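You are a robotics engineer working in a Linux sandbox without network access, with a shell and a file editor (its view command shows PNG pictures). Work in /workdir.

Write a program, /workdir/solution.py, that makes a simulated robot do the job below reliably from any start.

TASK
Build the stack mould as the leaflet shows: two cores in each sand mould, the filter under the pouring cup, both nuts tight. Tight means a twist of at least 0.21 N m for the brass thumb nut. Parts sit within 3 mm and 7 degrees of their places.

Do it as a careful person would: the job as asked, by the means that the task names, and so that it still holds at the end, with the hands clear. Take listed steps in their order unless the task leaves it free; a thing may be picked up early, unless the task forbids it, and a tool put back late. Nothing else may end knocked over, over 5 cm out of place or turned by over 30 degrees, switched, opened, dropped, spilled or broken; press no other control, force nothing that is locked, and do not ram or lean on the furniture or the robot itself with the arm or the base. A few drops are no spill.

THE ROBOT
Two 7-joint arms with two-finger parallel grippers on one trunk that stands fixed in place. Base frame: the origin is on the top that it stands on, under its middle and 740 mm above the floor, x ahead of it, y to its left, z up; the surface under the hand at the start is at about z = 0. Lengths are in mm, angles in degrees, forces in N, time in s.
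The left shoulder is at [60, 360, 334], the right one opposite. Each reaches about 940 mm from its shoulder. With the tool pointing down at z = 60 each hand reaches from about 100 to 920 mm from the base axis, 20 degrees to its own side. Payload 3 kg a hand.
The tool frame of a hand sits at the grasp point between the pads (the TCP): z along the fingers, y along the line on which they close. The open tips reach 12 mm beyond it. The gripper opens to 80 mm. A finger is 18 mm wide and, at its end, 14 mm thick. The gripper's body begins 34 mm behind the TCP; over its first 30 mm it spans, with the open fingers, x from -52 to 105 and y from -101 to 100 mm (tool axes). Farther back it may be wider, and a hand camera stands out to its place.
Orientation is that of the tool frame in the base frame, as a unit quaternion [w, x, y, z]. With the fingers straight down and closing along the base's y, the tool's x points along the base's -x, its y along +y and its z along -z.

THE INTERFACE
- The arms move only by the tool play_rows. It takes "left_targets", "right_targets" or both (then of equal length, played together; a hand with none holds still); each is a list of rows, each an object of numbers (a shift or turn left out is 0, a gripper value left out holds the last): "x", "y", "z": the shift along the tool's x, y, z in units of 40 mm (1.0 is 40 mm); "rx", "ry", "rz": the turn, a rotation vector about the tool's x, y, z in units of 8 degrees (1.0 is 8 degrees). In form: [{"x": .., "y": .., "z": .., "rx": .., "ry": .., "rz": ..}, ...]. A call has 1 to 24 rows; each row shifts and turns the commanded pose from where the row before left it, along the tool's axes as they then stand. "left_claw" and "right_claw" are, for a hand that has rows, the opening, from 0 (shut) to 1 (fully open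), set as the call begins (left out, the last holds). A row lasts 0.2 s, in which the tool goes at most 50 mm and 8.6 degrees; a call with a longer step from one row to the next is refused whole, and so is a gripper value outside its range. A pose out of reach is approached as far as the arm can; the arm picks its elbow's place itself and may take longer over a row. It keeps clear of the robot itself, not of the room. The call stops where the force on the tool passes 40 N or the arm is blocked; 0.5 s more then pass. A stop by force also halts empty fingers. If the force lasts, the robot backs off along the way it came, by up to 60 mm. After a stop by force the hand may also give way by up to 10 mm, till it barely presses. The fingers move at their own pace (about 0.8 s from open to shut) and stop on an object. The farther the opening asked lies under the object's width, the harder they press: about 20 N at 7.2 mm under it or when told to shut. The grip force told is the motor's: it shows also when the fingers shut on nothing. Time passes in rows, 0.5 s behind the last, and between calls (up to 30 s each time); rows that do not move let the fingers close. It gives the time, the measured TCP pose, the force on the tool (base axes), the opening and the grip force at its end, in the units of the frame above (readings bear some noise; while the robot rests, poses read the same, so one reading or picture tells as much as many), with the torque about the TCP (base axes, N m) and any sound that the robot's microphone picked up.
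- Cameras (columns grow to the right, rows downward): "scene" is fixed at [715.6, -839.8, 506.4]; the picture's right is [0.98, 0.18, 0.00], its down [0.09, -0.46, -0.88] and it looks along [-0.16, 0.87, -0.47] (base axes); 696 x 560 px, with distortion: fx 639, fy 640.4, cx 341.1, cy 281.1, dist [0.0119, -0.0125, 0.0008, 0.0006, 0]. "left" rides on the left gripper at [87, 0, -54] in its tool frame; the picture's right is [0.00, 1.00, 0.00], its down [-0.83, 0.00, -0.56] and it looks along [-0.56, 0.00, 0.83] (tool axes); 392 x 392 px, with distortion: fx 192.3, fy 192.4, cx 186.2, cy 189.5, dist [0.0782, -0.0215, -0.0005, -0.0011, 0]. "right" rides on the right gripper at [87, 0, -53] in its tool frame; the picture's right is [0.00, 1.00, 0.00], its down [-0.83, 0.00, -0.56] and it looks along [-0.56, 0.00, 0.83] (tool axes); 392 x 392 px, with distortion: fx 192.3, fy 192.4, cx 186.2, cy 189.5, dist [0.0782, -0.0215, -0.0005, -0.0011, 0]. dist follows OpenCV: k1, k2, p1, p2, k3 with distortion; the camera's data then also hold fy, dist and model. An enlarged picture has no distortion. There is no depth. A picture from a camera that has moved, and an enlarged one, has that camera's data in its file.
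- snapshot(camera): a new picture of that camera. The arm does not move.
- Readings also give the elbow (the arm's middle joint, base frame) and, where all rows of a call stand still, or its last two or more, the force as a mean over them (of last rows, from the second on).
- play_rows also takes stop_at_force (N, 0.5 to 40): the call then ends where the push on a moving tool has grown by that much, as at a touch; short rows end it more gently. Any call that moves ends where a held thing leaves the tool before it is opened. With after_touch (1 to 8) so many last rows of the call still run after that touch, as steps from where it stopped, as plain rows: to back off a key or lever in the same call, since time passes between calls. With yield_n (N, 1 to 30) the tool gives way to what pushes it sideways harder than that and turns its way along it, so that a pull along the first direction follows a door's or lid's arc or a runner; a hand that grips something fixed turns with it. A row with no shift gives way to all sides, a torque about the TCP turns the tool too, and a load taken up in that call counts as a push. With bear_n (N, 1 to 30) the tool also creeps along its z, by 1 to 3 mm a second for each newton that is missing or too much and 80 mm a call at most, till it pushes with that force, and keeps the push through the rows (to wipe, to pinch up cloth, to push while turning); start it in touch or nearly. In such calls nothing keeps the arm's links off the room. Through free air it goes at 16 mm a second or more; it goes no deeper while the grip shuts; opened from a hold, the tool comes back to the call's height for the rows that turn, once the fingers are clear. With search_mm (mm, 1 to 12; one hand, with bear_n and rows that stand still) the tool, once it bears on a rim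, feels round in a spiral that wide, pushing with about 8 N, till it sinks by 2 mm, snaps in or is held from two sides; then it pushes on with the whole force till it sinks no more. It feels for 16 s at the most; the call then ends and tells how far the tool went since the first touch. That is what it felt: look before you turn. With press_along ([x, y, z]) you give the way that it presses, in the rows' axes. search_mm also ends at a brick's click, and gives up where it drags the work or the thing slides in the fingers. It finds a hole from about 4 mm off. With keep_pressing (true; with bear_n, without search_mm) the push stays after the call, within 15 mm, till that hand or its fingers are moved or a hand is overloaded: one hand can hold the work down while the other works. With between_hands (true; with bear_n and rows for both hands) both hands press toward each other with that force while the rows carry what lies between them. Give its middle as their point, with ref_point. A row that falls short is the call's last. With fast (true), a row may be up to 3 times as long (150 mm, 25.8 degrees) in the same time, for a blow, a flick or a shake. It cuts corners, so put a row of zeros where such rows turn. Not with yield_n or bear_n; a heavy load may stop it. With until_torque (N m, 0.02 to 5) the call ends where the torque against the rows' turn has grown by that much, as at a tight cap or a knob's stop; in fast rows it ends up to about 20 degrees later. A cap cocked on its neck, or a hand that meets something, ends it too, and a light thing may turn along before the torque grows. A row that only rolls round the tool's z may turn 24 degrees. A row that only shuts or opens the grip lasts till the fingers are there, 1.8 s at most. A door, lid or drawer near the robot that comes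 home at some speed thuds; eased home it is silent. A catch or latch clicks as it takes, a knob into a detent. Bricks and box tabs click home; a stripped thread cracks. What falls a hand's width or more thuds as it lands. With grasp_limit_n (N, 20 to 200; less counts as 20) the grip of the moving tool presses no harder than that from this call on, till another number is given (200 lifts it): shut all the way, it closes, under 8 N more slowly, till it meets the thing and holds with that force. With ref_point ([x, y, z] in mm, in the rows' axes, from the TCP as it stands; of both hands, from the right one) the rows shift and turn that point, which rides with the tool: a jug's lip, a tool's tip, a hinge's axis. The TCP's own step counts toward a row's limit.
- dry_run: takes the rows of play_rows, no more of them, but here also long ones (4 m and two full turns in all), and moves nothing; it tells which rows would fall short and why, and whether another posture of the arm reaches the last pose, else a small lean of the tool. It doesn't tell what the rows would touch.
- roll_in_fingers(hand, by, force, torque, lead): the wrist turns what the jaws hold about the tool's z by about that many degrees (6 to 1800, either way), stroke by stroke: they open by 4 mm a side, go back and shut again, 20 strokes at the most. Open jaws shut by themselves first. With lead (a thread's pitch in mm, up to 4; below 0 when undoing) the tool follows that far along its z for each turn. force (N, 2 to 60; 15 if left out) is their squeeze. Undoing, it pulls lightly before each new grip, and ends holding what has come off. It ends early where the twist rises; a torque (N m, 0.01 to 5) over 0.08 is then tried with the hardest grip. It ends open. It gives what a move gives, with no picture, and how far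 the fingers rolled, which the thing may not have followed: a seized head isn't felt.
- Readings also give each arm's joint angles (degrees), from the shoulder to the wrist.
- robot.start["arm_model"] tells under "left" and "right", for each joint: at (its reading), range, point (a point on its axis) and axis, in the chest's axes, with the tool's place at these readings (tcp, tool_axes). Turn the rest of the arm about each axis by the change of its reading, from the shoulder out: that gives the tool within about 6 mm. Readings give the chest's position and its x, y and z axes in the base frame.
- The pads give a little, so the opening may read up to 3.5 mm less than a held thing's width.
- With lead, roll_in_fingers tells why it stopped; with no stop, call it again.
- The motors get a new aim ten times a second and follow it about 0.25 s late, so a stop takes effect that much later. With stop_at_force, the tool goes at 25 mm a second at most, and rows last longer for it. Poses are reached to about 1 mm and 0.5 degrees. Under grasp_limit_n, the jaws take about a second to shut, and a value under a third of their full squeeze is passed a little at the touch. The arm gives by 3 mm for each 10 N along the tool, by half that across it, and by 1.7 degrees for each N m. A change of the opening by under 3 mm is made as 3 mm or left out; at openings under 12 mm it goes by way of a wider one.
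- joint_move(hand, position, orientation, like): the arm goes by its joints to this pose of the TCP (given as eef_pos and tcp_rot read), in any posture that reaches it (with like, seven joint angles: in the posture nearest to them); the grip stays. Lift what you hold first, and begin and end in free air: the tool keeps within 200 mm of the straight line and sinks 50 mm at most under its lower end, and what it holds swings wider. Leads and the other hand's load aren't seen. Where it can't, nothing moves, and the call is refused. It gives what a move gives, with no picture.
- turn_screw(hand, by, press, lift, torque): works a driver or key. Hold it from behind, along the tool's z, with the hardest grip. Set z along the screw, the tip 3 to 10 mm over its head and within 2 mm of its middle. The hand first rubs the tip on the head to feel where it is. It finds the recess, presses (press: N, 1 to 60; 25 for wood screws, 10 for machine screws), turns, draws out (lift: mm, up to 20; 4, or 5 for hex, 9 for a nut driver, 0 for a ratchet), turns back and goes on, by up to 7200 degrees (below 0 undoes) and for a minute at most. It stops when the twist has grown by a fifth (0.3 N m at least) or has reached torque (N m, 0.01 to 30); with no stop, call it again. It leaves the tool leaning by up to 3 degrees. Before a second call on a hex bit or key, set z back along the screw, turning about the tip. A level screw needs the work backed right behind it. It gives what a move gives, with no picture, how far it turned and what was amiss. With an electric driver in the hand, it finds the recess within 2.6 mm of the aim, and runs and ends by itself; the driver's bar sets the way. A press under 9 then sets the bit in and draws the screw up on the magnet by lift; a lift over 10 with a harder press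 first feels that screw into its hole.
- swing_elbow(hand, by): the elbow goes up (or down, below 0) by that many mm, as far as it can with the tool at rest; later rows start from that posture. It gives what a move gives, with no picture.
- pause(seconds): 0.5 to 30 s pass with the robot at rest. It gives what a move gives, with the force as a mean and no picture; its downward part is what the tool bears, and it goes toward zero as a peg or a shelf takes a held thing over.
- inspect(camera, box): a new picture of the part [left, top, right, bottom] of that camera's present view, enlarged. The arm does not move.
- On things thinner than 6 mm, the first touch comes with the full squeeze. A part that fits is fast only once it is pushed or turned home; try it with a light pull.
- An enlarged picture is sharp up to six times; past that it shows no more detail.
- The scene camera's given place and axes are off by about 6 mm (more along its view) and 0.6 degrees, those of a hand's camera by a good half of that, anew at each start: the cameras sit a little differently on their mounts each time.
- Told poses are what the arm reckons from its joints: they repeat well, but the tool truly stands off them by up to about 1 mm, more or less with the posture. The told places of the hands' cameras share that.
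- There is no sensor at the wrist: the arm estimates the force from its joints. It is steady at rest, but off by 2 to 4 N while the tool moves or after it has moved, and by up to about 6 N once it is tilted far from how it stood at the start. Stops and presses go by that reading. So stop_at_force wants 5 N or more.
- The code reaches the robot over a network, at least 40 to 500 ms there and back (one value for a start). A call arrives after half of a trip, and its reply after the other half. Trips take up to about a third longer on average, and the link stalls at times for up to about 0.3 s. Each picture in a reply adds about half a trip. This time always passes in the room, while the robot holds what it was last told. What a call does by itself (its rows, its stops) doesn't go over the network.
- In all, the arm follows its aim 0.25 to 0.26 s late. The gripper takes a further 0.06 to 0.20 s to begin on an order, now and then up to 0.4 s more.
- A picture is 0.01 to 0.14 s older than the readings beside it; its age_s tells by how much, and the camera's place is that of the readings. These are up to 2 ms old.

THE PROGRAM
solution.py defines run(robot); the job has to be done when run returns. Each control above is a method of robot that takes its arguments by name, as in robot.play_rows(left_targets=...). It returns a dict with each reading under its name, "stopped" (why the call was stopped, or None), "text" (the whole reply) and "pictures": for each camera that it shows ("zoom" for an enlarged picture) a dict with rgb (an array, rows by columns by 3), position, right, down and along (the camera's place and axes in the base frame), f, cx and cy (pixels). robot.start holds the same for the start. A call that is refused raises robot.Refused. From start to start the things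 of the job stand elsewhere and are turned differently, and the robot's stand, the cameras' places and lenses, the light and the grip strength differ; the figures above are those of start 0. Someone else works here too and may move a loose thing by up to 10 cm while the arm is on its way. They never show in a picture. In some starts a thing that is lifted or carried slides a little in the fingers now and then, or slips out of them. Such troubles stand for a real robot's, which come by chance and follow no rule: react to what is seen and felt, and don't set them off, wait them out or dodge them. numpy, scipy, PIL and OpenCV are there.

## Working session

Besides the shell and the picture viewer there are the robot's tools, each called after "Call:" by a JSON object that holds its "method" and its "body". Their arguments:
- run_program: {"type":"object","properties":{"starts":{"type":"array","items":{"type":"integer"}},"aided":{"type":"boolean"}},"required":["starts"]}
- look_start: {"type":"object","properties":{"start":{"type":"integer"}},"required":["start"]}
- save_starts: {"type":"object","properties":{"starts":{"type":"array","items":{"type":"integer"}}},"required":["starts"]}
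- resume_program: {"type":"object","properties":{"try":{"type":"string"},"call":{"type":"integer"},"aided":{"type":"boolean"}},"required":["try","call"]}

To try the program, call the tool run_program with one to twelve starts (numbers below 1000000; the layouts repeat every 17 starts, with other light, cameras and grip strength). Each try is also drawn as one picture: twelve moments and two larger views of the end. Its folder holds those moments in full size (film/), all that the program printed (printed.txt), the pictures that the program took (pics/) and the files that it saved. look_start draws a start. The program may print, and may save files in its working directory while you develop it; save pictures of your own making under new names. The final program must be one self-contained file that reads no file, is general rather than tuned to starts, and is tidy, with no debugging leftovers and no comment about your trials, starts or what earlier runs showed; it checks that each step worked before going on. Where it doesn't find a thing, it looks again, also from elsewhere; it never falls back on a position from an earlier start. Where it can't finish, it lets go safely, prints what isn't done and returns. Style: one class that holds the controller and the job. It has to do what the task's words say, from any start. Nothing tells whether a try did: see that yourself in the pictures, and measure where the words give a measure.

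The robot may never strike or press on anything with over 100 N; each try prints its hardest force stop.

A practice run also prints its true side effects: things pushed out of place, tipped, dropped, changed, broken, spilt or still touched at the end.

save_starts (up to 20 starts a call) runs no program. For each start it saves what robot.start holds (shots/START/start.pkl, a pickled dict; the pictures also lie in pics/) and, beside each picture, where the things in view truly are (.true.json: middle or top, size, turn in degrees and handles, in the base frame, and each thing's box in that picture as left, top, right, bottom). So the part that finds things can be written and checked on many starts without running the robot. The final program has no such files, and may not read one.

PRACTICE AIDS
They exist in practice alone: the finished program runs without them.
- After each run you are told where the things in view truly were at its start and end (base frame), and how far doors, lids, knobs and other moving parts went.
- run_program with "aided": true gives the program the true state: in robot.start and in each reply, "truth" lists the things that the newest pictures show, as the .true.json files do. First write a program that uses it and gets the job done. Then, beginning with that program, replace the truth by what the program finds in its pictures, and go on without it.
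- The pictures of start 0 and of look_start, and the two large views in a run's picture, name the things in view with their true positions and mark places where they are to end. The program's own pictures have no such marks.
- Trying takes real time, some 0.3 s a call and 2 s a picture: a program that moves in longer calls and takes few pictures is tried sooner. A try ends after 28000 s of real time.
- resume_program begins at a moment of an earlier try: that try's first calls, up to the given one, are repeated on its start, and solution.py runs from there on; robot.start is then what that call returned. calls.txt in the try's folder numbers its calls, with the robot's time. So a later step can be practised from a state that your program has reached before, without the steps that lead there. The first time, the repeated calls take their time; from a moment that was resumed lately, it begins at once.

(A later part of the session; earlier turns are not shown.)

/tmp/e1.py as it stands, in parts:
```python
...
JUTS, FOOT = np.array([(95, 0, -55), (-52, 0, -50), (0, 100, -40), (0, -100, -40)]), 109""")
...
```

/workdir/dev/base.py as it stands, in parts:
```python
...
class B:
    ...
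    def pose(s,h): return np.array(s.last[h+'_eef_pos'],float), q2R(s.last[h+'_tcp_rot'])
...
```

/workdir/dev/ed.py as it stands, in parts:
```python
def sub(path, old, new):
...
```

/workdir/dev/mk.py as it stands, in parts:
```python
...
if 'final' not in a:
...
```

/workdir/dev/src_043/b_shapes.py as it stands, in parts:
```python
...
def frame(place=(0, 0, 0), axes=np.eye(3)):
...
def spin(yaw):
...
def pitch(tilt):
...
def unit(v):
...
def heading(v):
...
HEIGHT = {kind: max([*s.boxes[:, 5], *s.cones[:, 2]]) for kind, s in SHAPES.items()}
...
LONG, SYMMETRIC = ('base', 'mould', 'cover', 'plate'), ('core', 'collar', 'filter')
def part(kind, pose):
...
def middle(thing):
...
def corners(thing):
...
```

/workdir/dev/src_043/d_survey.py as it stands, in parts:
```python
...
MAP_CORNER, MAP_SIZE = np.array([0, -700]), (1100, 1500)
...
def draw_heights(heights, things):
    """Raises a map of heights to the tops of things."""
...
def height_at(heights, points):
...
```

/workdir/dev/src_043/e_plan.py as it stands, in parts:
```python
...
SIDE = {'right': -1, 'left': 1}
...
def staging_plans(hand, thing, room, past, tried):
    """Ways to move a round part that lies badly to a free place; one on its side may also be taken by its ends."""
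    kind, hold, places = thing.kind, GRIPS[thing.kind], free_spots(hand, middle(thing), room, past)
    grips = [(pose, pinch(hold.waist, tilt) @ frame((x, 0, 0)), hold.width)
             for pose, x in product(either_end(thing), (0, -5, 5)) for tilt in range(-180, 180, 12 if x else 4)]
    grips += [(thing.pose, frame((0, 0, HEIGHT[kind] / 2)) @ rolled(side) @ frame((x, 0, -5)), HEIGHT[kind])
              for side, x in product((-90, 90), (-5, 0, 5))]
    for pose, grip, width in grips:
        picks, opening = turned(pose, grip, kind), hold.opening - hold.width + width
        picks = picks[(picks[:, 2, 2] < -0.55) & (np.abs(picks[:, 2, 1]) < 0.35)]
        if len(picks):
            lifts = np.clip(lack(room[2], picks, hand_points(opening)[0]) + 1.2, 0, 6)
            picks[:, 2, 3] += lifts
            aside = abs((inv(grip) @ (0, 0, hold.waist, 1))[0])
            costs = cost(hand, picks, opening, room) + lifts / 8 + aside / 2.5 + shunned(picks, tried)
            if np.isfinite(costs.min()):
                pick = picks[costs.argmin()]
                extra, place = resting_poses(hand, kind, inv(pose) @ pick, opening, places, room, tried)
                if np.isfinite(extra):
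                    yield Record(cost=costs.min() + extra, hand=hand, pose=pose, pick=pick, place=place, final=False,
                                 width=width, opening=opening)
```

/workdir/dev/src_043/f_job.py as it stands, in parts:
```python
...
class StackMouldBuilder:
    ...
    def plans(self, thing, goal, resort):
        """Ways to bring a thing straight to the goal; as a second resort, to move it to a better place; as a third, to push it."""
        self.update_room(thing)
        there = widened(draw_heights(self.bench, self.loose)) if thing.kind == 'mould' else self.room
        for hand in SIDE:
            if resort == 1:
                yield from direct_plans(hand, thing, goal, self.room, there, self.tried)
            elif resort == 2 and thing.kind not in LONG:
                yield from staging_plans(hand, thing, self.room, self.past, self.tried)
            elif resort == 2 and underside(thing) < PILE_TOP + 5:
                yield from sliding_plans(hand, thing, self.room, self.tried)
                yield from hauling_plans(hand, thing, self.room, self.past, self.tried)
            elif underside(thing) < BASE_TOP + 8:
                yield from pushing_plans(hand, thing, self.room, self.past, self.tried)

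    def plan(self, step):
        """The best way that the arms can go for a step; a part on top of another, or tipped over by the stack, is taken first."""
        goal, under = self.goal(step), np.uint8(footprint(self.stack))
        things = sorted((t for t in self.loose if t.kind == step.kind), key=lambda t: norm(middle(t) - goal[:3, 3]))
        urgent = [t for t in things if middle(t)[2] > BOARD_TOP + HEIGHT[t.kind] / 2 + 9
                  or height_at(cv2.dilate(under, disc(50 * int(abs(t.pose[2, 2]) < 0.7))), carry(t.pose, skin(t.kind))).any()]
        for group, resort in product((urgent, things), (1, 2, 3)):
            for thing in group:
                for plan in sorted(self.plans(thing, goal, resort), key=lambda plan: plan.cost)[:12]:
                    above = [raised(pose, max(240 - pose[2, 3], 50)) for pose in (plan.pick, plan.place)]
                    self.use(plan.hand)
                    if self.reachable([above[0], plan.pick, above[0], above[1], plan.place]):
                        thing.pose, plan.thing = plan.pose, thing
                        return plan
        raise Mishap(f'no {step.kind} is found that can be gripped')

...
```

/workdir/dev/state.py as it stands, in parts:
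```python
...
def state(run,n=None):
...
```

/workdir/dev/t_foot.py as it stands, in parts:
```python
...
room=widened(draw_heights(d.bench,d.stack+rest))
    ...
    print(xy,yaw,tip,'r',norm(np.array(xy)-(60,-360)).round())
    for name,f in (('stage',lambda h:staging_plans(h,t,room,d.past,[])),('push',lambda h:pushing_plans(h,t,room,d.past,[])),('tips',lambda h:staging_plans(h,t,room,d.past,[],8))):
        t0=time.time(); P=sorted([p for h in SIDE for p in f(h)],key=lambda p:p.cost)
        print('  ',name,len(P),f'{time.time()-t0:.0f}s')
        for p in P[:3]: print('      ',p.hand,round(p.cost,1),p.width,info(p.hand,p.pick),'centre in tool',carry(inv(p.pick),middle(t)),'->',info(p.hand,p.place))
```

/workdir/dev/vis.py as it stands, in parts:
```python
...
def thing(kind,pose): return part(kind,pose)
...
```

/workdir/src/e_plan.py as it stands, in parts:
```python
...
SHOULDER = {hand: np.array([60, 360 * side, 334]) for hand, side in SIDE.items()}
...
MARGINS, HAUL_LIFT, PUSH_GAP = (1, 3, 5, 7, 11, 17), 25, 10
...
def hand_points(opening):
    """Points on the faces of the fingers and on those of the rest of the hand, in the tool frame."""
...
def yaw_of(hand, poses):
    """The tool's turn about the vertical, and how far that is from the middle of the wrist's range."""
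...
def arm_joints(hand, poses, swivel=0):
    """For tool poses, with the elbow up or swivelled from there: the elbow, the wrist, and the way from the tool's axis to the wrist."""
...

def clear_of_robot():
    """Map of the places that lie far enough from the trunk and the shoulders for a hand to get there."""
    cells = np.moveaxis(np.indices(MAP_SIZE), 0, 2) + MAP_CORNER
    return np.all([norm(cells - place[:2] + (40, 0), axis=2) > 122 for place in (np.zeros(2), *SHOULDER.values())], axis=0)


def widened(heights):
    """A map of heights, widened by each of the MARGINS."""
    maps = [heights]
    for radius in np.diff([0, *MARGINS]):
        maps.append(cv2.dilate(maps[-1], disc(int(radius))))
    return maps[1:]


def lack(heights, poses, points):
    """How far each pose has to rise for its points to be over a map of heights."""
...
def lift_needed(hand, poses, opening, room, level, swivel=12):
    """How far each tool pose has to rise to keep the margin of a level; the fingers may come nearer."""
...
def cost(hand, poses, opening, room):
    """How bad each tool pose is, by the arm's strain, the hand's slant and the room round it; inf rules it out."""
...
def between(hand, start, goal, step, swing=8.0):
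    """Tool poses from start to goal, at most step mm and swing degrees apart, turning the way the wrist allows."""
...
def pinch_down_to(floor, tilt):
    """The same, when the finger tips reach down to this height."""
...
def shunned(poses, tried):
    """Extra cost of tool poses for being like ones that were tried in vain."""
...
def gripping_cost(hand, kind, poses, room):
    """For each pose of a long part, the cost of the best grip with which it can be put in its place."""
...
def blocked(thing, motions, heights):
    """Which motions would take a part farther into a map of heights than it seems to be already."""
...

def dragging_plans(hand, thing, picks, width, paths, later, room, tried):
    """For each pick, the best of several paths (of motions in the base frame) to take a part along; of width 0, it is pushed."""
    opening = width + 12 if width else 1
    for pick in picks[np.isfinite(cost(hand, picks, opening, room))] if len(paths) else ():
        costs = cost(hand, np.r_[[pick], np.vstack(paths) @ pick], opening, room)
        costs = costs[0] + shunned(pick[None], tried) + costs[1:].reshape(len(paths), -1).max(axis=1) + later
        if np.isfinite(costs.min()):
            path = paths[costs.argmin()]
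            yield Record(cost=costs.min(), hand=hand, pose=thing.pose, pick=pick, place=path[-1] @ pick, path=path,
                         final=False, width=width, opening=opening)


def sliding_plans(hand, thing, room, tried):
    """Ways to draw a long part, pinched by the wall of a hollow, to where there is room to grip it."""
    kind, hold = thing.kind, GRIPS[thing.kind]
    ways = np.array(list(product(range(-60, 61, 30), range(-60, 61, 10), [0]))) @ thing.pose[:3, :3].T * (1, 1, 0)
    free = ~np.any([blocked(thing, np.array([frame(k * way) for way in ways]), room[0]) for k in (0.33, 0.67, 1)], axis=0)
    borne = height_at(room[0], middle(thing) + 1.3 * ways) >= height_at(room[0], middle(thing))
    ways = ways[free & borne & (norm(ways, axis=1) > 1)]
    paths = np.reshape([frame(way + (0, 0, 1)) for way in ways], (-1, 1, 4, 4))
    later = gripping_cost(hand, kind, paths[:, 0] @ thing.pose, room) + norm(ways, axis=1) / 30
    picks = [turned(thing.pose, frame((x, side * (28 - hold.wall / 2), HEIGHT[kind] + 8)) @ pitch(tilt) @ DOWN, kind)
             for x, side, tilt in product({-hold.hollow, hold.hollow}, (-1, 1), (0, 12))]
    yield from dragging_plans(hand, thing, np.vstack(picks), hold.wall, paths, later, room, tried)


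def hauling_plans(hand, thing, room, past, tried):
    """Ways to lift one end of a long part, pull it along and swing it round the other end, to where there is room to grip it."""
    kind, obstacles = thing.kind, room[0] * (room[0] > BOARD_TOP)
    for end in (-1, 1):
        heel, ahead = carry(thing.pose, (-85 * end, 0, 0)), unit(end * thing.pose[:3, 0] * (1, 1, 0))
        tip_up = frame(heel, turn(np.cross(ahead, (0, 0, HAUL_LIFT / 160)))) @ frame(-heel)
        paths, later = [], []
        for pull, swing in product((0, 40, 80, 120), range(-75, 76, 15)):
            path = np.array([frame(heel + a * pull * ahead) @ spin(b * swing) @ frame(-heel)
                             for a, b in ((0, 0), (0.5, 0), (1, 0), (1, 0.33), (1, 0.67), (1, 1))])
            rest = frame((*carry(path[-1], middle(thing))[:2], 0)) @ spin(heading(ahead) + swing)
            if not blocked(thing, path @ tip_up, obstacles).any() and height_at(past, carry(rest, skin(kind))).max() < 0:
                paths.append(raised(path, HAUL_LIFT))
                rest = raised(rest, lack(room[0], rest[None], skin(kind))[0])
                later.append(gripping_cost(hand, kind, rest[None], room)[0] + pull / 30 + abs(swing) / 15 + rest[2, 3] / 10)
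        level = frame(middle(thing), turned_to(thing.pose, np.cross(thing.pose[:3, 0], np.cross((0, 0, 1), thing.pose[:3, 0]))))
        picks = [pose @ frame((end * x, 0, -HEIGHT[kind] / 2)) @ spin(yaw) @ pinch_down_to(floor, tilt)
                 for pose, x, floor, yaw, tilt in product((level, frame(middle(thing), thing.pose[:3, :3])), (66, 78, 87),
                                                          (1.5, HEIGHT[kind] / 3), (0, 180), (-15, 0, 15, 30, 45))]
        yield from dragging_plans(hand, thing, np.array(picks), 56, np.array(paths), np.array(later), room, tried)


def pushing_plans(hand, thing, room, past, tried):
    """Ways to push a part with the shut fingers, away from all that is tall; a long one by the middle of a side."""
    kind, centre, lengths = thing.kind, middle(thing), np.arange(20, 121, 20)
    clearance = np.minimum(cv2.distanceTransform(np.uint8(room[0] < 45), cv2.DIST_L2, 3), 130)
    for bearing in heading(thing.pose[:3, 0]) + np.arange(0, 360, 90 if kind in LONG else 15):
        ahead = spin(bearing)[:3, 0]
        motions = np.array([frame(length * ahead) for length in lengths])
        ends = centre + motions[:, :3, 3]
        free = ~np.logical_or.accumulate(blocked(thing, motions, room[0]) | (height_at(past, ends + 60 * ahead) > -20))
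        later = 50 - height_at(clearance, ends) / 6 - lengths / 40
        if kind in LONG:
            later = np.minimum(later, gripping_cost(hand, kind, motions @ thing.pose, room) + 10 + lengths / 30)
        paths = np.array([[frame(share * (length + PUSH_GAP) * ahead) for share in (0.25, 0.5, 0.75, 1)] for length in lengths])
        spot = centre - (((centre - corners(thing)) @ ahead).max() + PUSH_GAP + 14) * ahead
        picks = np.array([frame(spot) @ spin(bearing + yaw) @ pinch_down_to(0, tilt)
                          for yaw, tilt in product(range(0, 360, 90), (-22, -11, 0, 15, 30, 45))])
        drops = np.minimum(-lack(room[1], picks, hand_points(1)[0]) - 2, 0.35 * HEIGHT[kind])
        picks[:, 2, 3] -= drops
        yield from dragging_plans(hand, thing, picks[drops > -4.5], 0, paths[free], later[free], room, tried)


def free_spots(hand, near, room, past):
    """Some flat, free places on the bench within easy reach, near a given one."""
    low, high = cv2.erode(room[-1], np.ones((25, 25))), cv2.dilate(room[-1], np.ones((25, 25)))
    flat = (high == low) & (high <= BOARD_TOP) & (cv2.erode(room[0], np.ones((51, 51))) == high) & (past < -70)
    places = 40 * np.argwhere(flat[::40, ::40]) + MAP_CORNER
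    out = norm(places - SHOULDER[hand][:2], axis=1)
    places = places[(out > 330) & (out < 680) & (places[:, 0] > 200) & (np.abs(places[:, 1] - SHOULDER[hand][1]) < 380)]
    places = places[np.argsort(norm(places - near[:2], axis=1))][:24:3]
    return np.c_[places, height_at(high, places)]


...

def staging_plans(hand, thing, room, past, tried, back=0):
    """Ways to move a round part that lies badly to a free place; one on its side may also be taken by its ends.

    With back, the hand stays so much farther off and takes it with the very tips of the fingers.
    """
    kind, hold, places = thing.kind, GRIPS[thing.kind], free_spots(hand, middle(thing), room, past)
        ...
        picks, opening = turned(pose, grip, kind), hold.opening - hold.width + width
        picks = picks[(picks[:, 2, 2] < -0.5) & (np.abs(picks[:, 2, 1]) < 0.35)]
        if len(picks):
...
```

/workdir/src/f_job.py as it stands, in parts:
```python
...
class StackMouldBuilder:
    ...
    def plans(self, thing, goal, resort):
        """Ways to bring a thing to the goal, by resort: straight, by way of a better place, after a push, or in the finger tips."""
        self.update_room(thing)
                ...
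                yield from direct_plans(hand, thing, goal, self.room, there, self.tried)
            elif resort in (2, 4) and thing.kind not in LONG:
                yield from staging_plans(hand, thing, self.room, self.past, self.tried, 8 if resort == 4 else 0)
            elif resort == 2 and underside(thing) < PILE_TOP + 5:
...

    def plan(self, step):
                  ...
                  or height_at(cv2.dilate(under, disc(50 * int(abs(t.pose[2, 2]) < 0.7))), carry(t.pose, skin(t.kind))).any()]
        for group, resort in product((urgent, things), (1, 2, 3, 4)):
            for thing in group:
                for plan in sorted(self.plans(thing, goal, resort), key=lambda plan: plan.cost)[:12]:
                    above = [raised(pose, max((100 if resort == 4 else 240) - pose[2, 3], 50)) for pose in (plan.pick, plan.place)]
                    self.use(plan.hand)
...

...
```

```bash
cd /workdir && cat > /tmp/e.py <<'EOF'
exec(open('dev/ed.py').read())
old=open('dev/src_043/e_plan.py').read()
between(P,'def staging_plans',None,old[old.index('def staging_plans'):].replace('picks[:, 2, 2] < -0.55) & (np.abs','picks[:, 2, 2] < -0.5) & (np.abs'))
sub(F,'''by resort: straight, by way of a better place, after a push, or in the finger tips."""''','''by resort: straight, by way of a better place, or after a push."""''')
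sub(F,'''            elif resort in (2, 4) and thing.kind not in LONG:
                yield from staging_plans(hand, thing, self.room, self.past, self.tried, 8 if resort == 4 else 0)''','''            elif resort == 2 and thing.kind not in LONG:
                yield from staging_plans(hand, thing, self.room, self.past, self.tried)''')
sub(F,"(1, 2, 3, 4)):","(1, 2, 3)):")
sub(F,"max((100 if resort == 4 else 240) - pose[2, 3], 50)","max((100 if resort == 3 else 240) - pose[2, 3], 50)")
between(P,'def dragging_plans','def sliding_plans','''def dragging_plans(hand, thing, picks, width, opening, paths, later, room, tried):
    """For each pick, the best of several paths (of motions in the base frame) to take a part along; of width 0, it is pushed."""
    for pick in picks[np.isfinite(cost(hand, picks, opening, room))] if len(paths) else ():
        costs = cost(hand, np.r_[[pick], np.vstack(paths) @ pick], opening, room)
        costs = costs[0] + shunned(pick[None], tried) + costs[1:].reshape(len(paths), -1).max(axis=1) + later
        if np.isfinite(costs.min()):
            path = paths[costs.argmin()]
            yield Record(cost=costs.min(), hand=hand, pose=thing.pose, pick=pick, place=path[-1] @ pick, path=path,
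                         final=False, width=width, opening=opening)


''')
sub(P,"np.vstack(picks), hold.wall, paths","np.vstack(picks), hold.wall, hold.wall + 12, paths")
sub(P,"np.array(picks), 56, np.array(paths)","np.array(picks), 56, 68, np.array(paths)")
between(P,'def pushing_plans','def free_spots','''def pushing_plans(hand, thing, room, past, tried):
    """Ways to push a part away from all that is tall, with the shut fingers or the pad of an open one; a long part by its middle."""
    kind, centre, lengths = thing.kind, middle(thing), np.arange(20, 121, 20)
    clearance = np.minimum(cv2.distanceTransform(np.uint8((room[0] < 45) & clear_of_robot(70)), cv2.DIST_L2, 3), 130)
    for bearing in heading(thing.pose[:3, 0]) + np.arange(0, 360, 90 if kind in LONG else 15):
        ahead = spin(bearing)[:3, 0]
        motions = np.array([frame(length * ahead) for length in lengths])
        ends = centre + motions[:, :3, 3]
        free = ~np.logical_or.accumulate(blocked(thing, motions, room[0]) | (height_at(past, ends + 60 * ahead) > -20))
        later = 50 - height_at(clearance, ends) / 6 - lengths / 40
        if kind in LONG:
            later = np.minimum(later, gripping_cost(hand, kind, motions @ thing.pose, room) + 10 + lengths / 30)
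        paths = np.array([[frame(share * (length + PUSH_GAP) * ahead) for share in (0.25, 0.5, 0.75, 1)] for length in lengths])
        rear = centre - ((centre - corners(thing)) @ ahead).max() * ahead
        for opening, behind, yaws in [(1, PUSH_GAP + 14, (0, 90, 180, 270)), (80, -36, (90, 270))][:1 if kind in LONG else 2]:
            picks = np.array([frame(rear - behind * ahead) @ spin(bearing + yaw) @ pinch_down_to(0, tilt)
                              for yaw, tilt in product(yaws, (-22, -11, 0, 15, 30, 45, 55))])
            drops = np.minimum(-lack(room[1], picks, hand_points(opening)[0]) - 2, 0.35 * HEIGHT[kind])
            picks[:, 2, 3] -= drops
            yield from dragging_plans(hand, thing, picks[drops > -4.5], 0, opening, paths[free], later[free] + opening / 20, room, tried)


''')
between(P,'def clear_of_robot','def widened','''def clear_of_robot(reach):
    """Map of the places that lie farther than reach from the uprights through the trunk and the shoulders."""
    cells = np.moveaxis(np.indices(MAP_SIZE), 0, 2) + MAP_CORNER
    return np.all([norm(cells - place[:2], axis=2) > reach for place in (np.zeros(2), *SHOULDER.values())], axis=0)


''') if 0 else None
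sub(P,"clear_of_robot(70)","clear_of_robot()")
EOF
python /tmp/e.py && sed -i "s/,('tips',lambda h:staging_plans(h,t,room,d.past,\[\],8))//; s/round(p.cost,1),p.width,/round(p.cost,1),p.opening,/" dev/t_foot.py && python dev/mk.py && python dev/t_foot.py
```

```text
1875 lines
(109, -256) -44 90 r 115.0
   stage 0 1s
   push 0 1s
(121, -274) -30 90 r 105.0
   stage 0 1s
   push 0 0s
(109, -256) 45 90 r 115.0
   stage 0 1s
   push 0 1s
(109, -256) 10 90 r 115.0
   stage 0 1s
   push 0 0s
(109, -256) 0 0 r 115.0
   stage 0 1s
   push 0 1s
(130, -245) -44 90 r 135.0
   stage 2 1s
       left 25.6 36.0 [ 131.4 -243.5   15.8] tw -6 tilt -24 roll 0 centre in tool [1.3 0.  8. ] -> [452.  178.7  16. ] tw -20 tilt -0 roll 0
       left 27.8 36.0 [ 134.6 -240.3   15.8] tw -6 tilt -24 roll 0 centre in tool [-2.8  0.   9.8] -> [452.  182.8  17.8] tw -21 tilt -0 roll 0
   push 27 1s
       right 47.2 1 [  99.1 -223.8   16.8] tw -58 tilt 45 roll 0 centre in tool [ -3.8 -37.3   8.8] -> [ 212.8 -286.9   16.8] tw -10 tilt 45 roll 0
       right 50.1 80 [ 152.9 -241.1   26.8] tw -6 tilt 45 roll 0 centre in tool [-10.8  22.9  15.8] -> [ 222.8 -239.8   26.8] tw 10 tilt 45 roll 0
       left 51.5 80 [ 133.1 -222.    26.8] tw 129 tilt 45 roll 0 centre in tool [-10.8 -22.9  15.8] -> [ 131.9 -152.    26.8] tw 128 tilt 45 roll 0
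(148, -216) -44 90 r 169.0
   stage 5 1s
       left 20.9 36.0 [ 147.6 -216.4   14.1] tw -8 tilt 6 roll 0 centre in tool [-0.1  0.   6.1] -> [452.  180.1  14.1] tw -20 tilt -0 roll 0
       right 21.2 36.0 [ 150.3 -213.6   16.1] tw -57 tilt 42 roll -0 centre in tool [-3.   0.   8.3] -> [ 452.  -143.    26.3] tw 16 tilt 0 roll -0
       right 23.0 36.0 [ 147.7 -216.3   16.1] tw -58 tilt 42 roll -0 centre in tool [-5.7 -0.   5.8] -> [ 452.  -145.7   23.8] tw 16 tilt 0 roll -0
   push 117 3s
       right 41.9 1 [ 124.6 -188.4   16.8] tw -68 tilt 45 roll 0 centre in tool [ -3.8 -36.    8.8] -> [ 218.1 -278.8   16.8] tw -26 tilt 45 roll 0
       right 44.4 1 [ 182.3 -231.    22.1] tw -31 tilt 45 roll 0 centre in tool [-7.5 37.3 12.5] -> [ 103.6 -187.3   22.1] tw -60 tilt 45 roll 0
       right 44.9 80 [ 139.3 -194.7   26.8] tw -78 tilt 45 roll 0 centre in tool [-10.8 -22.7  15.8] -> [ 113.6 -151.8   26.8] tw -90 tilt 45 roll 0
```

```bash
cd /workdir && cat > dev/t_foot2.py <<'EOF'
exec(open('/workdir/dev/state.py').read().split("if __name__")[0])
np.set_printoptions(suppress=True,precision=1,linewidth=200)
def info(h,p): return f"{p[:3,3].round(1)} tw {yaw_of(h,p)[1]:.0f} tilt {np.degrees(np.arcsin(p[2,0])):.0f} roll {np.degrees(np.arcsin(p[2,1])):.0f}"
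d=state('043_start150',406)
rest=[t for t in d.loose if t.kind!='core']
room=widened(draw_heights(d.bench,d.stack+rest))
def why(hand,poses,opening):
    elbow, wrist, offset = arm_joints(hand, poses)
    along, out = poses[:, :3, 2], wrist - SHOULDER[hand]
    roll = np.degrees(np.arctan2(-(offset * poses[:, :3, 1]).sum(axis=1), (offset * poses[:, :3, 0]).sum(axis=1)))
    twist = np.maximum(np.abs(yaw_of(hand, poses)[1]), np.abs((180 - roll + 45 * SIDE[hand]) % 360 - 180))
    askew = np.degrees(np.arccos(np.clip((np.cross(along, offset) * unit(np.cross(elbow - wrist, out))).sum(axis=1), -1, 1)))
    span, across = norm(out, axis=1), np.maximum(-poses[:, 1, 3] * SIDE[hand], 0)
    near = np.minimum(norm(out[:, :2], axis=1), norm(wrist[:, :2], axis=1) + 60)
    juts = np.einsum('nij,kj->nki', poses[:, :2, :3], JUTS) + poses[:, None, :2, 3]
    aloof = np.min([norm(juts - shoulder[:2], axis=2) for shoulder in SHOULDER.values()], axis=(0, 2))
    return f"twist {twist.max():.0f} askew {askew.max():.0f} span {span.max():.0f} near {near.min():.0f} across {across.max():.0f} aloof {aloof.min():.0f} lift {lift_needed(hand,poses,opening,room,1).max():.1f}"
for xy,yaw in (((109,-256),-44),((121,-274),-30)):
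    t=part('core',frame((*xy,8))@spin(yaw)@pitch(90)@frame((0,0,-12)))
    centre=middle(t); print(xy)
    for bearing in (-45,-30,-15,0,15,105,120,135):
        ahead=spin(bearing)[:3,0]
        rear = centre - ((centre - corners(t)) @ ahead).max() * ahead
        for opening,behind in ((1,24),(80,-36)):
            for y in (90,270):
                for tilt in (45,55):
                    p=frame(rear-behind*ahead)@spin(bearing+y)@pinch_down_to(0,tilt); p[2,3]-=min(-lack(room[1], p[None], hand_points(opening)[0])[0] - 2, 8.4)
                    if p[:2,0]@(p[:2,3]-(60,-360))<0: continue
                    P=np.array([frame(k*ahead)@p for k in (0,20,40,60,80)])
                    for h in SIDE: print('  ',bearing,opening,h[0],info(h,p),why(h,P,opening))
EOF
python dev/t_foot2.py | head -130
```

```text
(109, -256)
   -45 1 r [  81.  -233.    16.8] tw 99 tilt 45 roll 0 twist 138 askew 129 span 147 near 38 across 0 aloof 33 lift 224.4
   -45 1 l [  81.  -233.    16.8] tw -2 tilt 45 roll 0 twist 14 askew 29 span 691 near 327 across 290 aloof 33 lift 224.4
   -45 1 r [  80.6 -233.4   60.2] tw 99 tilt 55 roll 0 twist 138 askew 81 span 116 near 43 across 0 aloof 34 lift 207.5
   -45 1 l [  80.6 -233.4   60.2] tw -2 tilt 55 roll 0 twist 12 askew 36 span 711 near 353 across 290 aloof 34 lift 207.5
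   -45 80 r [ 123.4 -275.4   16.8] tw 127 tilt 45 roll 0 twist 167 askew 129 span 143 near 38 across 0 aloof 33 lift 209.4
   -45 80 l [ 123.4 -275.4   16.8] tw -6 tilt 45 roll 0 twist 10 askew 141 span 731 near 367 across 332 aloof 33 lift 209.4
   -45 80 r [ 123.  -275.8   60.2] tw 127 tilt 55 roll 0 twist 167 askew 81 span 111 near 43 across 0 aloof 34 lift 191.5
   -45 80 l [ 123.  -275.8   60.2] tw -6 tilt 55 roll 0 twist 10 askew 150 span 750 near 389 across 332 aloof 34 lift 191.5
   -30 1 r [  75.  -240.5   73.6] tw 112 tilt 45 roll 0 twist 152 askew 139 span 89 near 32 across 0 aloof 39 lift 185.4
   -30 1 l [  75.  -240.5   73.6] tw 14 tilt 45 roll 0 twist 22 askew 22 span 701 near 360 across 280 aloof 39 lift 185.4
   -30 1 r [  74.7 -240.9   94.2] tw 112 tilt 55 roll 0 twist 152 askew 109 span 73 near 14 across 0 aloof 40 lift 185.3
   -30 1 l [  74.7 -240.9   94.2] tw 14 tilt 55 roll 0 twist 19 askew 129 span 730 near 390 across 281 aloof 40 lift 185.3
   -30 80 r [ 127.  -270.5   73.6] tw 142 tilt 45 roll 0 twist 175 askew 139 span 89 near 32 across 0 aloof 41 lift 161.6
   -30 80 l [ 127.  -270.5   73.6] tw 9 tilt 45 roll 0 twist 16 askew 152 span 732 near 392 across 310 aloof 41 lift 161.6
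   -30 80 r [ 126.7 -270.9   91.2] tw 142 tilt 55 roll 0 twist 175 askew 83 span 88 near 22 across 0 aloof 42 lift 165.4
   -30 80 l [ 126.7 -270.9   91.2] tw 9 tilt 55 roll 0 twist 9 askew 153 span 759 near 417 across 311 aloof 42 lift 165.4
   -15 1 r [  71.7 -249.7  127.6] tw 126 tilt 45 roll 0 twist 165 askew 100 span 62 near 25 across 0 aloof 38 lift 129.9
   -15 1 l [  71.7 -249.7  127.6] tw 29 tilt 45 roll 0 twist 31 askew 15 span 708 near 389 across 270 aloof 38 lift 129.9
   -15 1 r [  71.6 -250.2  140.2] tw 126 tilt 55 roll 0 twist 165 askew 103 span 92 near 63 across 0 aloof 38 lift 133.2
   -15 1 l [  71.6 -250.2  140.2] tw 29 tilt 55 roll 0 twist 29 askew 144 span 741 near 421 across 271 aloof 38 lift 133.2
   -15 80 r [ 129.7 -265.2   94.6] tw 156 tilt 45 roll 0 twist 178 askew 111 span 92 near 34 across 0 aloof 57 lift 156.4
   -15 80 l [ 129.7 -265.2   94.6] tw 24 tilt 45 roll 0 twist 26 askew 62 span 729 near 412 across 286 aloof 57 lift 156.4
   -15 80 r [ 129.5 -265.7  104.2] tw 156 tilt 55 roll 0 twist 178 askew 108 span 100 near 41 across 0 aloof 57 lift 164.9
   -15 80 l [ 129.5 -265.7  104.2] tw 24 tilt 55 roll 0 twist 24 askew 156 span 762 near 441 across 286 aloof 57 lift 164.9
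   0 1 r [  71.9 -259.5  146.6] tw 142 tilt 45 roll 0 twist 177 askew 127 span 94 near 19 across 0 aloof 31 lift 129.6
   0 1 l [  71.9 -259.5  146.6] tw 44 tilt 45 roll 0 twist 44 askew 6 span 709 near 411 across 260 aloof 31 lift 121.7
   0 1 r [  71.9 -260.1  157.2] tw 142 tilt 55 roll 0 twist 178 askew 86 span 92 near 32 across 0 aloof 31 lift 120.5
   0 1 l [  71.9 -260.1  157.2] tw 44 tilt 55 roll 0 twist 44 askew 157 span 744 near 446 across 260 aloof 31 lift 120.5
   0 80 r [ 131.9 -259.5  102.6] tw 171 tilt 45 roll 0 twist 177 askew 101 span 107 near 45 across 0 aloof 73 lift 138.6
   0 80 l [ 131.9 -259.5  102.6] tw 38 tilt 45 roll 0 twist 39 askew 9 span 718 near 425 across 260 aloof 73 lift 138.6
   0 80 r [ 131.9 -260.1  112.2] tw 171 tilt 55 roll 0 twist 178 askew 74 span 123 near 52 across 0 aloof 68 lift 144.7
   0 80 l [ 131.9 -260.1  112.2] tw 38 tilt 55 roll 0 twist 38 askew 159 span 753 near 458 across 260 aloof 68 lift 144.7
   15 1 r [  74.9 -268.8  163.6] tw 159 tilt 45 roll 0 twist 178 askew 98 span 98 near 40 across 0 aloof 40 lift 153.2
   15 1 l [  74.9 -268.8  163.6] tw 59 tilt 45 roll 0 twist 59 askew 9 span 710 near 426 across 269 aloof 40 lift 110.2
   15 1 r [  75.  -269.3  171.2] tw 159 tilt 55 roll 0 twist 178 askew 69 span 95 near 63 across 0 aloof 40 lift 109.5
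   15 1 l [  75.  -269.3  171.2] tw 59 tilt 55 roll 0 twist 62 askew 160 span 744 near 462 across 269 aloof 40 lift 109.5
   15 80 r [ 132.8 -253.3  109.6] tw -176 tilt 45 roll 0 twist 176 askew 77 span 131 near 59 across 0 aloof 56 lift 105.2
   15 80 l [ 132.8 -253.3  109.6] tw 53 tilt 45 roll 0 twist 53 askew 5 span 700 near 431 across 253 aloof 56 lift 105.2
   15 80 r [ 133.  -253.8  119.2] tw -175 tilt 55 roll 0 twist 175 askew 60 span 148 near 71 across 0 aloof 51 lift 106.5
   15 80 l [ 133.  -253.8  119.2] tw 53 tilt 55 roll 0 twist 54 askew 154 span 736 near 467 across 254 aloof 51 lift 106.5
   105 1 r [ 115.3 -293.3  115.6] tw 100 tilt 45 roll 0 twist 100 askew 92 span 87 near 61 across 0 aloof 44 lift 140.7
   105 1 l [ 115.3 -293.3  115.6] tw -35 tilt 45 roll 0 twist 35 askew 42 span 618 near 242 across 293 aloof 44 lift 140.7
   105 1 r [ 114.8 -293.4  129.2] tw 99 tilt 55 roll 0 twist 99 askew 53 span 107 near 69 across 0 aloof 39 lift 146.5
   105 1 l [ 114.8 -293.4  129.2] tw -35 tilt 55 roll 0 twist 35 askew 48 span 631 near 257 across 293 aloof 39 lift 146.5
   105 80 r [  99.8 -235.3  100.6] tw 78 tilt 45 roll 0 twist 78 askew 61 span 151 near 66 across 0 aloof 44 lift 129.4
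   105 80 l [  99.8 -235.3  100.6] tw -34 tilt 45 roll 0 twist 34 askew 42 span 567 near 192 across 235 aloof 44 lift 129.4
   105 80 r [  99.3 -235.5  112.2] tw 77 tilt 55 roll 0 twist 77 askew 59 span 167 near 93 across 0 aloof 39 lift 139.9
   105 80 l [  99.3 -235.5  112.2] tw -34 tilt 55 roll 0 twist 34 askew 48 span 582 near 211 across 235 aloof 39 lift 139.9
   120 1 r [ 124.6 -290.1   79.6] tw 118 tilt 45 roll 0 twist 118 askew 108 span 89 near 46 across 0 aloof 34 lift 161.7
   120 1 l [ 124.6 -290.1   79.6] tw -21 tilt 45 roll 0 twist 21 askew 35 span 652 near 284 across 290 aloof 34 lift 161.7
   120 1 r [ 124.1 -290.4   91.2] tw 118 tilt 55 roll 0 twist 118 askew 77 span 105 near 40 across 0 aloof 34 lift 169.7
   120 1 l [ 124.1 -290.4   91.2] tw -21 tilt 55 roll 0 twist 21 askew 42 span 672 near 305 across 290 aloof 34 lift 169.7
   120 80 r [  94.6 -238.1   77.6] tw 91 tilt 45 roll 0 twist 91 askew 76 span 144 near 50 across 0 aloof 63 lift 154.7
   120 80 l [  94.6 -238.1   77.6] tw -18 tilt 45 roll 0 twist 18 askew 34 span 607 near 241 across 238 aloof 63 lift 154.7
   120 80 r [  94.1 -238.4   89.2] tw 91 tilt 55 roll 0 twist 91 askew 68 span 156 near 74 across 0 aloof 58 lift 171.2
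   120 80 l [  94.1 -238.4   89.2] tw -18 tilt 55 roll 0 twist 18 askew 39 span 628 near 267 across 238 aloof 58 lift 171.2
   135 1 r [ 132.  -284.    16.8] tw 133 tilt 45 roll 0 twist 133 askew 140 span 150 near 28 across 0 aloof 33 lift 224.4
   135 1 l [ 132.  -284.    16.8] tw -6 tilt 45 roll 0 twist 15 askew 29 span 686 near 323 across 284 aloof 33 lift 224.4
   135 1 r [ 131.6 -284.4   60.2] tw 133 tilt 55 roll 0 twist 133 askew 81 span 120 near 40 across 0 aloof 33 lift 207.5
   135 1 l [ 131.6 -284.4   60.2] tw -6 tilt 55 roll 0 twist 13 askew 35 span 706 near 348 across 284 aloof 33 lift 207.5
   135 80 r [  89.6 -241.6   16.8] tw 104 tilt 45 roll 0 twist 104 askew 113 span 180 near 89 across 0 aloof 71 lift 224.4
   135 80 l [  89.6 -241.6   16.8] tw -3 tilt 45 roll 0 twist 20 askew 26 span 650 near 290 across 242 aloof 71 lift 224.4
   135 80 r [  89.2 -242.    62.2] tw 104 tilt 55 roll 0 twist 104 askew 80 span 156 near 70 across 0 aloof 71 lift 205.5
   135 80 l [  89.2 -242.    62.2] tw -3 tilt 55 roll 0 twist 18 askew 31 span 671 near 319 across 242 aloof 71 lift 205.5
(121, -274)
   -45 1 r [  92.1 -250.1   58.6] tw 106 tilt 45 roll 0 twist 149 askew 161 span 84 near 17 across 0 aloof 29 lift 191.7
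   -45 1 l [  92.1 -250.1   58.6] tw -3 tilt 45 roll 0 twist 12 askew 30 span 701 near 343 across 307 aloof 29 lift 191.7
   -45 1 r [  91.7 -250.5   73.2] tw 106 tilt 55 roll 0 twist 149 askew 69 span 90 near 22 across 0 aloof 30 lift 202.5
   -45 1 l [  91.7 -250.5   73.2] tw -3 tilt 55 roll 0 twist 10 askew 43 span 725 near 367 across 307 aloof 30 lift 202.5
   -45 80 r [ 134.6 -292.6   58.6] tw 138 tilt 45 roll 0 twist 175 askew 161 span 100 near 17 across 0 aloof 29 lift 166.0
   -45 80 l [ 134.6 -292.6   58.6] tw -7 tilt 45 roll 0 twist 10 askew 100 span 742 near 384 across 349 aloof 29 lift 166.0
   -45 80 r [ 134.2 -293.    70.2] tw 138 tilt 55 roll 0 twist 175 askew 74 span 110 near 25 across 0 aloof 30 lift 181.9
   -45 80 l [ 134.2 -293.    70.2] tw -6 tilt 55 roll 0 twist 10 askew 142 span 765 near 404 across 350 aloof 30 lift 181.9
   -30 1 r [  88.1 -259.1  102.6] tw 121 tilt 45 roll 0 twist 163 askew 120 span 85 near 36 across 0 aloof 30 lift 153.7
   -30 1 l [  88.1 -259.1  102.6] tw 12 tilt 45 roll 0 twist 19 askew 25 span 717 near 378 across 299 aloof 30 lift 153.7
   -30 1 r [  87.8 -259.5  112.2] tw 120 tilt 55 roll 0 twist 163 askew 90 span 76 near 25 across 0 aloof 31 lift 163.5
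   -30 1 l [  87.8 -259.5  112.2] tw 12 tilt 55 roll 0 twist 15 askew 145 span 746 near 407 across 300 aloof 31 lift 163.5
   -30 80 r [ 140.  -289.1   79.6] tw 153 tilt 45 roll 0 twist 178 askew 100 span 94 near 33 across 0 aloof 45 lift 164.1
   -30 80 l [ 140.  -289.1   79.6] tw 8 tilt 45 roll 0 twist 13 askew 155 span 750 near 411 across 329 aloof 45 lift 164.1
   -30 80 r [ 139.7 -289.5   94.2] tw 154 tilt 55 roll 0 twist 178 askew 110 span 104 near 43 across 0 aloof 45 lift 166.4
   -30 80 l [ 139.7 -289.5   94.2] tw 8 tilt 55 roll 0 twist 8 askew 132 span 778 near 436 across 330 aloof 45 lift 166.4
   -15 1 r [  84.1 -267.8  130.6] tw 135 tilt 45 roll 0 twist 175 askew 101 span 82 near 11 across 0 aloof 23 lift 136.2
   -15 1 l [  84.1 -267.8  130.6] tw 28 tilt 45 roll 0 twist 29 askew 46 span 727 near 407 across 288 aloof 23 lift 136.2
   -15 1 r [  83.9 -268.3  146.2] tw 135 tilt 55 roll 0 twist 175 askew 96 span 97 near 32 across 0 aloof 24 lift 131.5
   -15 1 l [  83.9 -268.3  146.2] tw 28 tilt 55 roll 0 twist 28 askew 156 span 760 near 439 across 289 aloof 24 lift 131.5
   -15 80 r [ 142.  -283.3  109.6] tw 167 tilt 45 roll 0 twist 179 askew 98 span 88 near 51 across 0 aloof 64 lift 139.4
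   -15 80 l [ 142.  -283.3  109.6] tw 23 tilt 45 roll 0 twist 23 askew 151 span 748 near 431 across 304 aloof 64 lift 139.4
   -15 80 r [ 141.9 -283.8  121.2] tw 167 tilt 55 roll 0 twist 179 askew 75 span 106 near 61 across 0 aloof 62 lift 143.9
   -15 80 l [ 141.9 -283.8  121.2] tw 23 tilt 55 roll 0 twist 23 askew 137 span 780 near 461 across 305 aloof 62 lift 143.9
   0 1 r [  83.4 -277.5  167.6] tw 151 tilt 45 roll 0 twist 180 askew 96 span 93 near 25 across 0 aloof 26 lift 174.1
   0 1 l [  83.4 -277.5  167.6] tw 43 tilt 45 roll 0 twist 43 askew 160 span 729 near 430 across 278 aloof 26 lift 106.2
   0 1 r [  83.4 -278.1  178.2] tw 151 tilt 55 roll 0 twist 179 askew 90 span 95 near 48 across 0 aloof 26 lift 102.5
   0 1 l [  83.4 -278.1  178.2] tw 43 tilt 55 roll 0 twist 43 askew 63 span 764 near 465 across 278 aloof 26 lift 102.5
   0 80 r [ 143.4 -277.5  125.6] tw -180 tilt 45 roll 0 twist 180 askew 128 span 108 near 61 across 0 aloof 54 lift 107.2
   0 80 l [ 143.4 -277.5  125.6] tw 38 tilt 45 roll 0 twist 38 askew 157 span 737 near 445 across 278 aloof 54 lift 107.2
   0 80 r [ 143.4 -278.1  136.2] tw -179 tilt 55 roll 0 twist 179 askew 54 span 127 near 69 across 0 aloof 49 lift 110.5
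   0 80 l [ 143.4 -278.1  136.2] tw 38 tilt 55 roll 0 twist 38 askew 148 span 772 near 478 across 278 aloof 49 lift 110.5
   15 1 r [  86.1 -287.   170.6] tw 170 tilt 45 roll 0 twist 180 askew 78 span 100 near 56 across 0 aloof 36 lift 119.5
   15 1 l [  86.1 -287.   170.6] tw 58 tilt 45 roll 0 twist 59 askew 86 span 729 near 447 across 287 aloof 36 lift 103.2
   15 1 r [  86.2 -287.6  174.9] tw 170 tilt 55 roll 0 twist 180 askew 62 span 100 near 82 across 0 aloof 31 lift 105.8
   15 1 l [  86.2 -287.6  174.9] tw 58 tilt 55 roll 0 twist 61 askew 157 span 763 near 482 across 288 aloof 31 lift 105.8
   15 80 r [ 144.1 -271.5  120.1] tw -166 tilt 45 roll 0 twist 166 askew 54 span 138 near 64 across 0 aloof 36 lift 86.7
   15 80 l [ 144.1 -271.5  120.1] tw 52 tilt 45 roll 0 twist 53 askew 5 span 720 near 453 across 271 aloof 36 lift 86.7
   15 80 r [ 144.2 -272.   127.2] tw -166 tilt 55 roll 0 twist 166 askew 54 span 158 near 91 across 0 aloof 31 lift 88.5
   15 80 l [ 144.2 -272.   127.2] tw 52 tilt 55 roll 0 twist 54 askew 155 span 755 near 488 across 272 aloof 31 lift 88.5
   105 1 r [ 127.2 -310.7  104.6] tw 114 tilt 45 roll 0 twist 114 askew 103 span 89 near 57 across 0 aloof 31 lift 138.7
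   105 1 l [ 127.2 -310.7  104.6] tw -36 tilt 45 roll 0 twist 36 askew 42 span 634 near 258 across 311 aloof 31 lift 138.7
   105 1 r [ 126.6 -310.9  117.2] tw 114 tilt 55 roll 0 twist 114 askew 60 span 93 near 59 across 0 aloof 31 lift 150.5
   105 1 l [ 126.6 -310.9  117.2] tw -36 tilt 55 roll 0 twist 36 askew 49 span 647 near 271 across 311 aloof 31 lift 150.5
   105 80 r [ 111.7 -252.8  100.6] tw 86 tilt 45 roll 0 twist 86 askew 73 span 130 near 60 across 0 aloof 50 lift 121.7
   105 80 l [ 111.7 -252.8  100.6] tw -35 tilt 45 roll 0 twist 35 askew 42 span 581 near 205 across 253 aloof 50 lift 121.7
   105 80 r [ 111.1 -252.9  110.2] tw 86 tilt 55 roll 0 twist 86 askew 59 span 148 near 73 across 0 aloof 45 lift 138.6
   105 80 l [ 111.1 -252.9  110.2] tw -35 tilt 55 roll 0 twist 35 askew 48 span 596 near 222 across 253 aloof 45 lift 138.6
   120 1 r [ 136.8 -308.4   75.6] tw 131 tilt 45 roll 0 twist 131 askew 109 span 82 near 24 across 0 aloof 21 lift 165.2
   120 1 l [ 136.8 -308.4   75.6] tw -22 tilt 45 roll 0 twist 22 askew 36 span 669 near 300 across 308 aloof 21 lift 165.2
   120 1 r [ 136.3 -308.6   89.2] tw 131 tilt 55 roll 0 twist 131 askew 69 span 91 near 28 across 0 aloof 22 lift 171.7
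   120 1 l [ 136.3 -308.6   89.2] tw -22 tilt 55 roll 0 twist 22 askew 43 span 688 near 319 across 309 aloof 22 lift 171.7
   120 80 r [ 106.8 -256.4   75.6] tw 99 tilt 45 roll 0 twist 99 askew 87 span 126 near 43 across 0 aloof 64 lift 165.2
   120 80 l [ 106.8 -256.4   75.6] tw -19 tilt 45 roll 0 twist 19 askew 35 span 623 near 255 across 256 aloof 64 lift 165.2
   120 80 r [ 106.3 -256.7   87.2] tw 99 tilt 55 roll 0 twist 99 askew 68 span 139 near 55 across 0 aloof 59 lift 173.7
   120 80 l [ 106.3 -256.7   87.2] tw -19 tilt 55 roll 0 twist 19 askew 40 span 643 near 279 across 257 aloof 59 lift 173.7
   135 1 r [ 144.9 -302.9   60.6] tw 146 tilt 45 roll 0 twist 146 askew 179 span 83 near 16 across 0 aloof 28 lift 189.7
   135 1 l [ 144.9 -302.9   60.6] tw -7 tilt 45 roll 0 twist 12 askew 30 span 697 near 339 across 303 aloof 28 lift 189.7
   135 1 r [ 144.5 -303.3   73.2] tw 146 tilt 55 roll 0 twist 146 askew 70 span 92 near 19 across 0 aloof 29 lift 202.5
   135 1 l [ 144.5 -303.3   73.2] tw -7 tilt 55 roll 0 twist 10 askew 36 span 721 near 364 across 303 aloof 29 lift 202.5
   135 80 r [ 102.4 -260.4   56.6] tw 113 tilt 45 roll 0 twist 113 askew 112 span 126 near 42 across 0 aloof 49 lift 193.7
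   135 80 l [ 102.4 -260.4   56.6] tw -4 tilt 45 roll 0 twist 17 askew 27 span 660 near 304 across 260 aloof 49 lift 193.7
   135 80 r [ 102.  -260.8   70.2] tw 113 tilt 55 roll 0 twist 113 askew 76 span 133 near 49 across 0 aloof 50 lift 205.5
   135 80 l [ 102.  -260.8   70.2] tw -4 tilt 55 roll 0 twist 16 askew 33 span 686 near 333 across 261 aloof 50 lift 205.5
```

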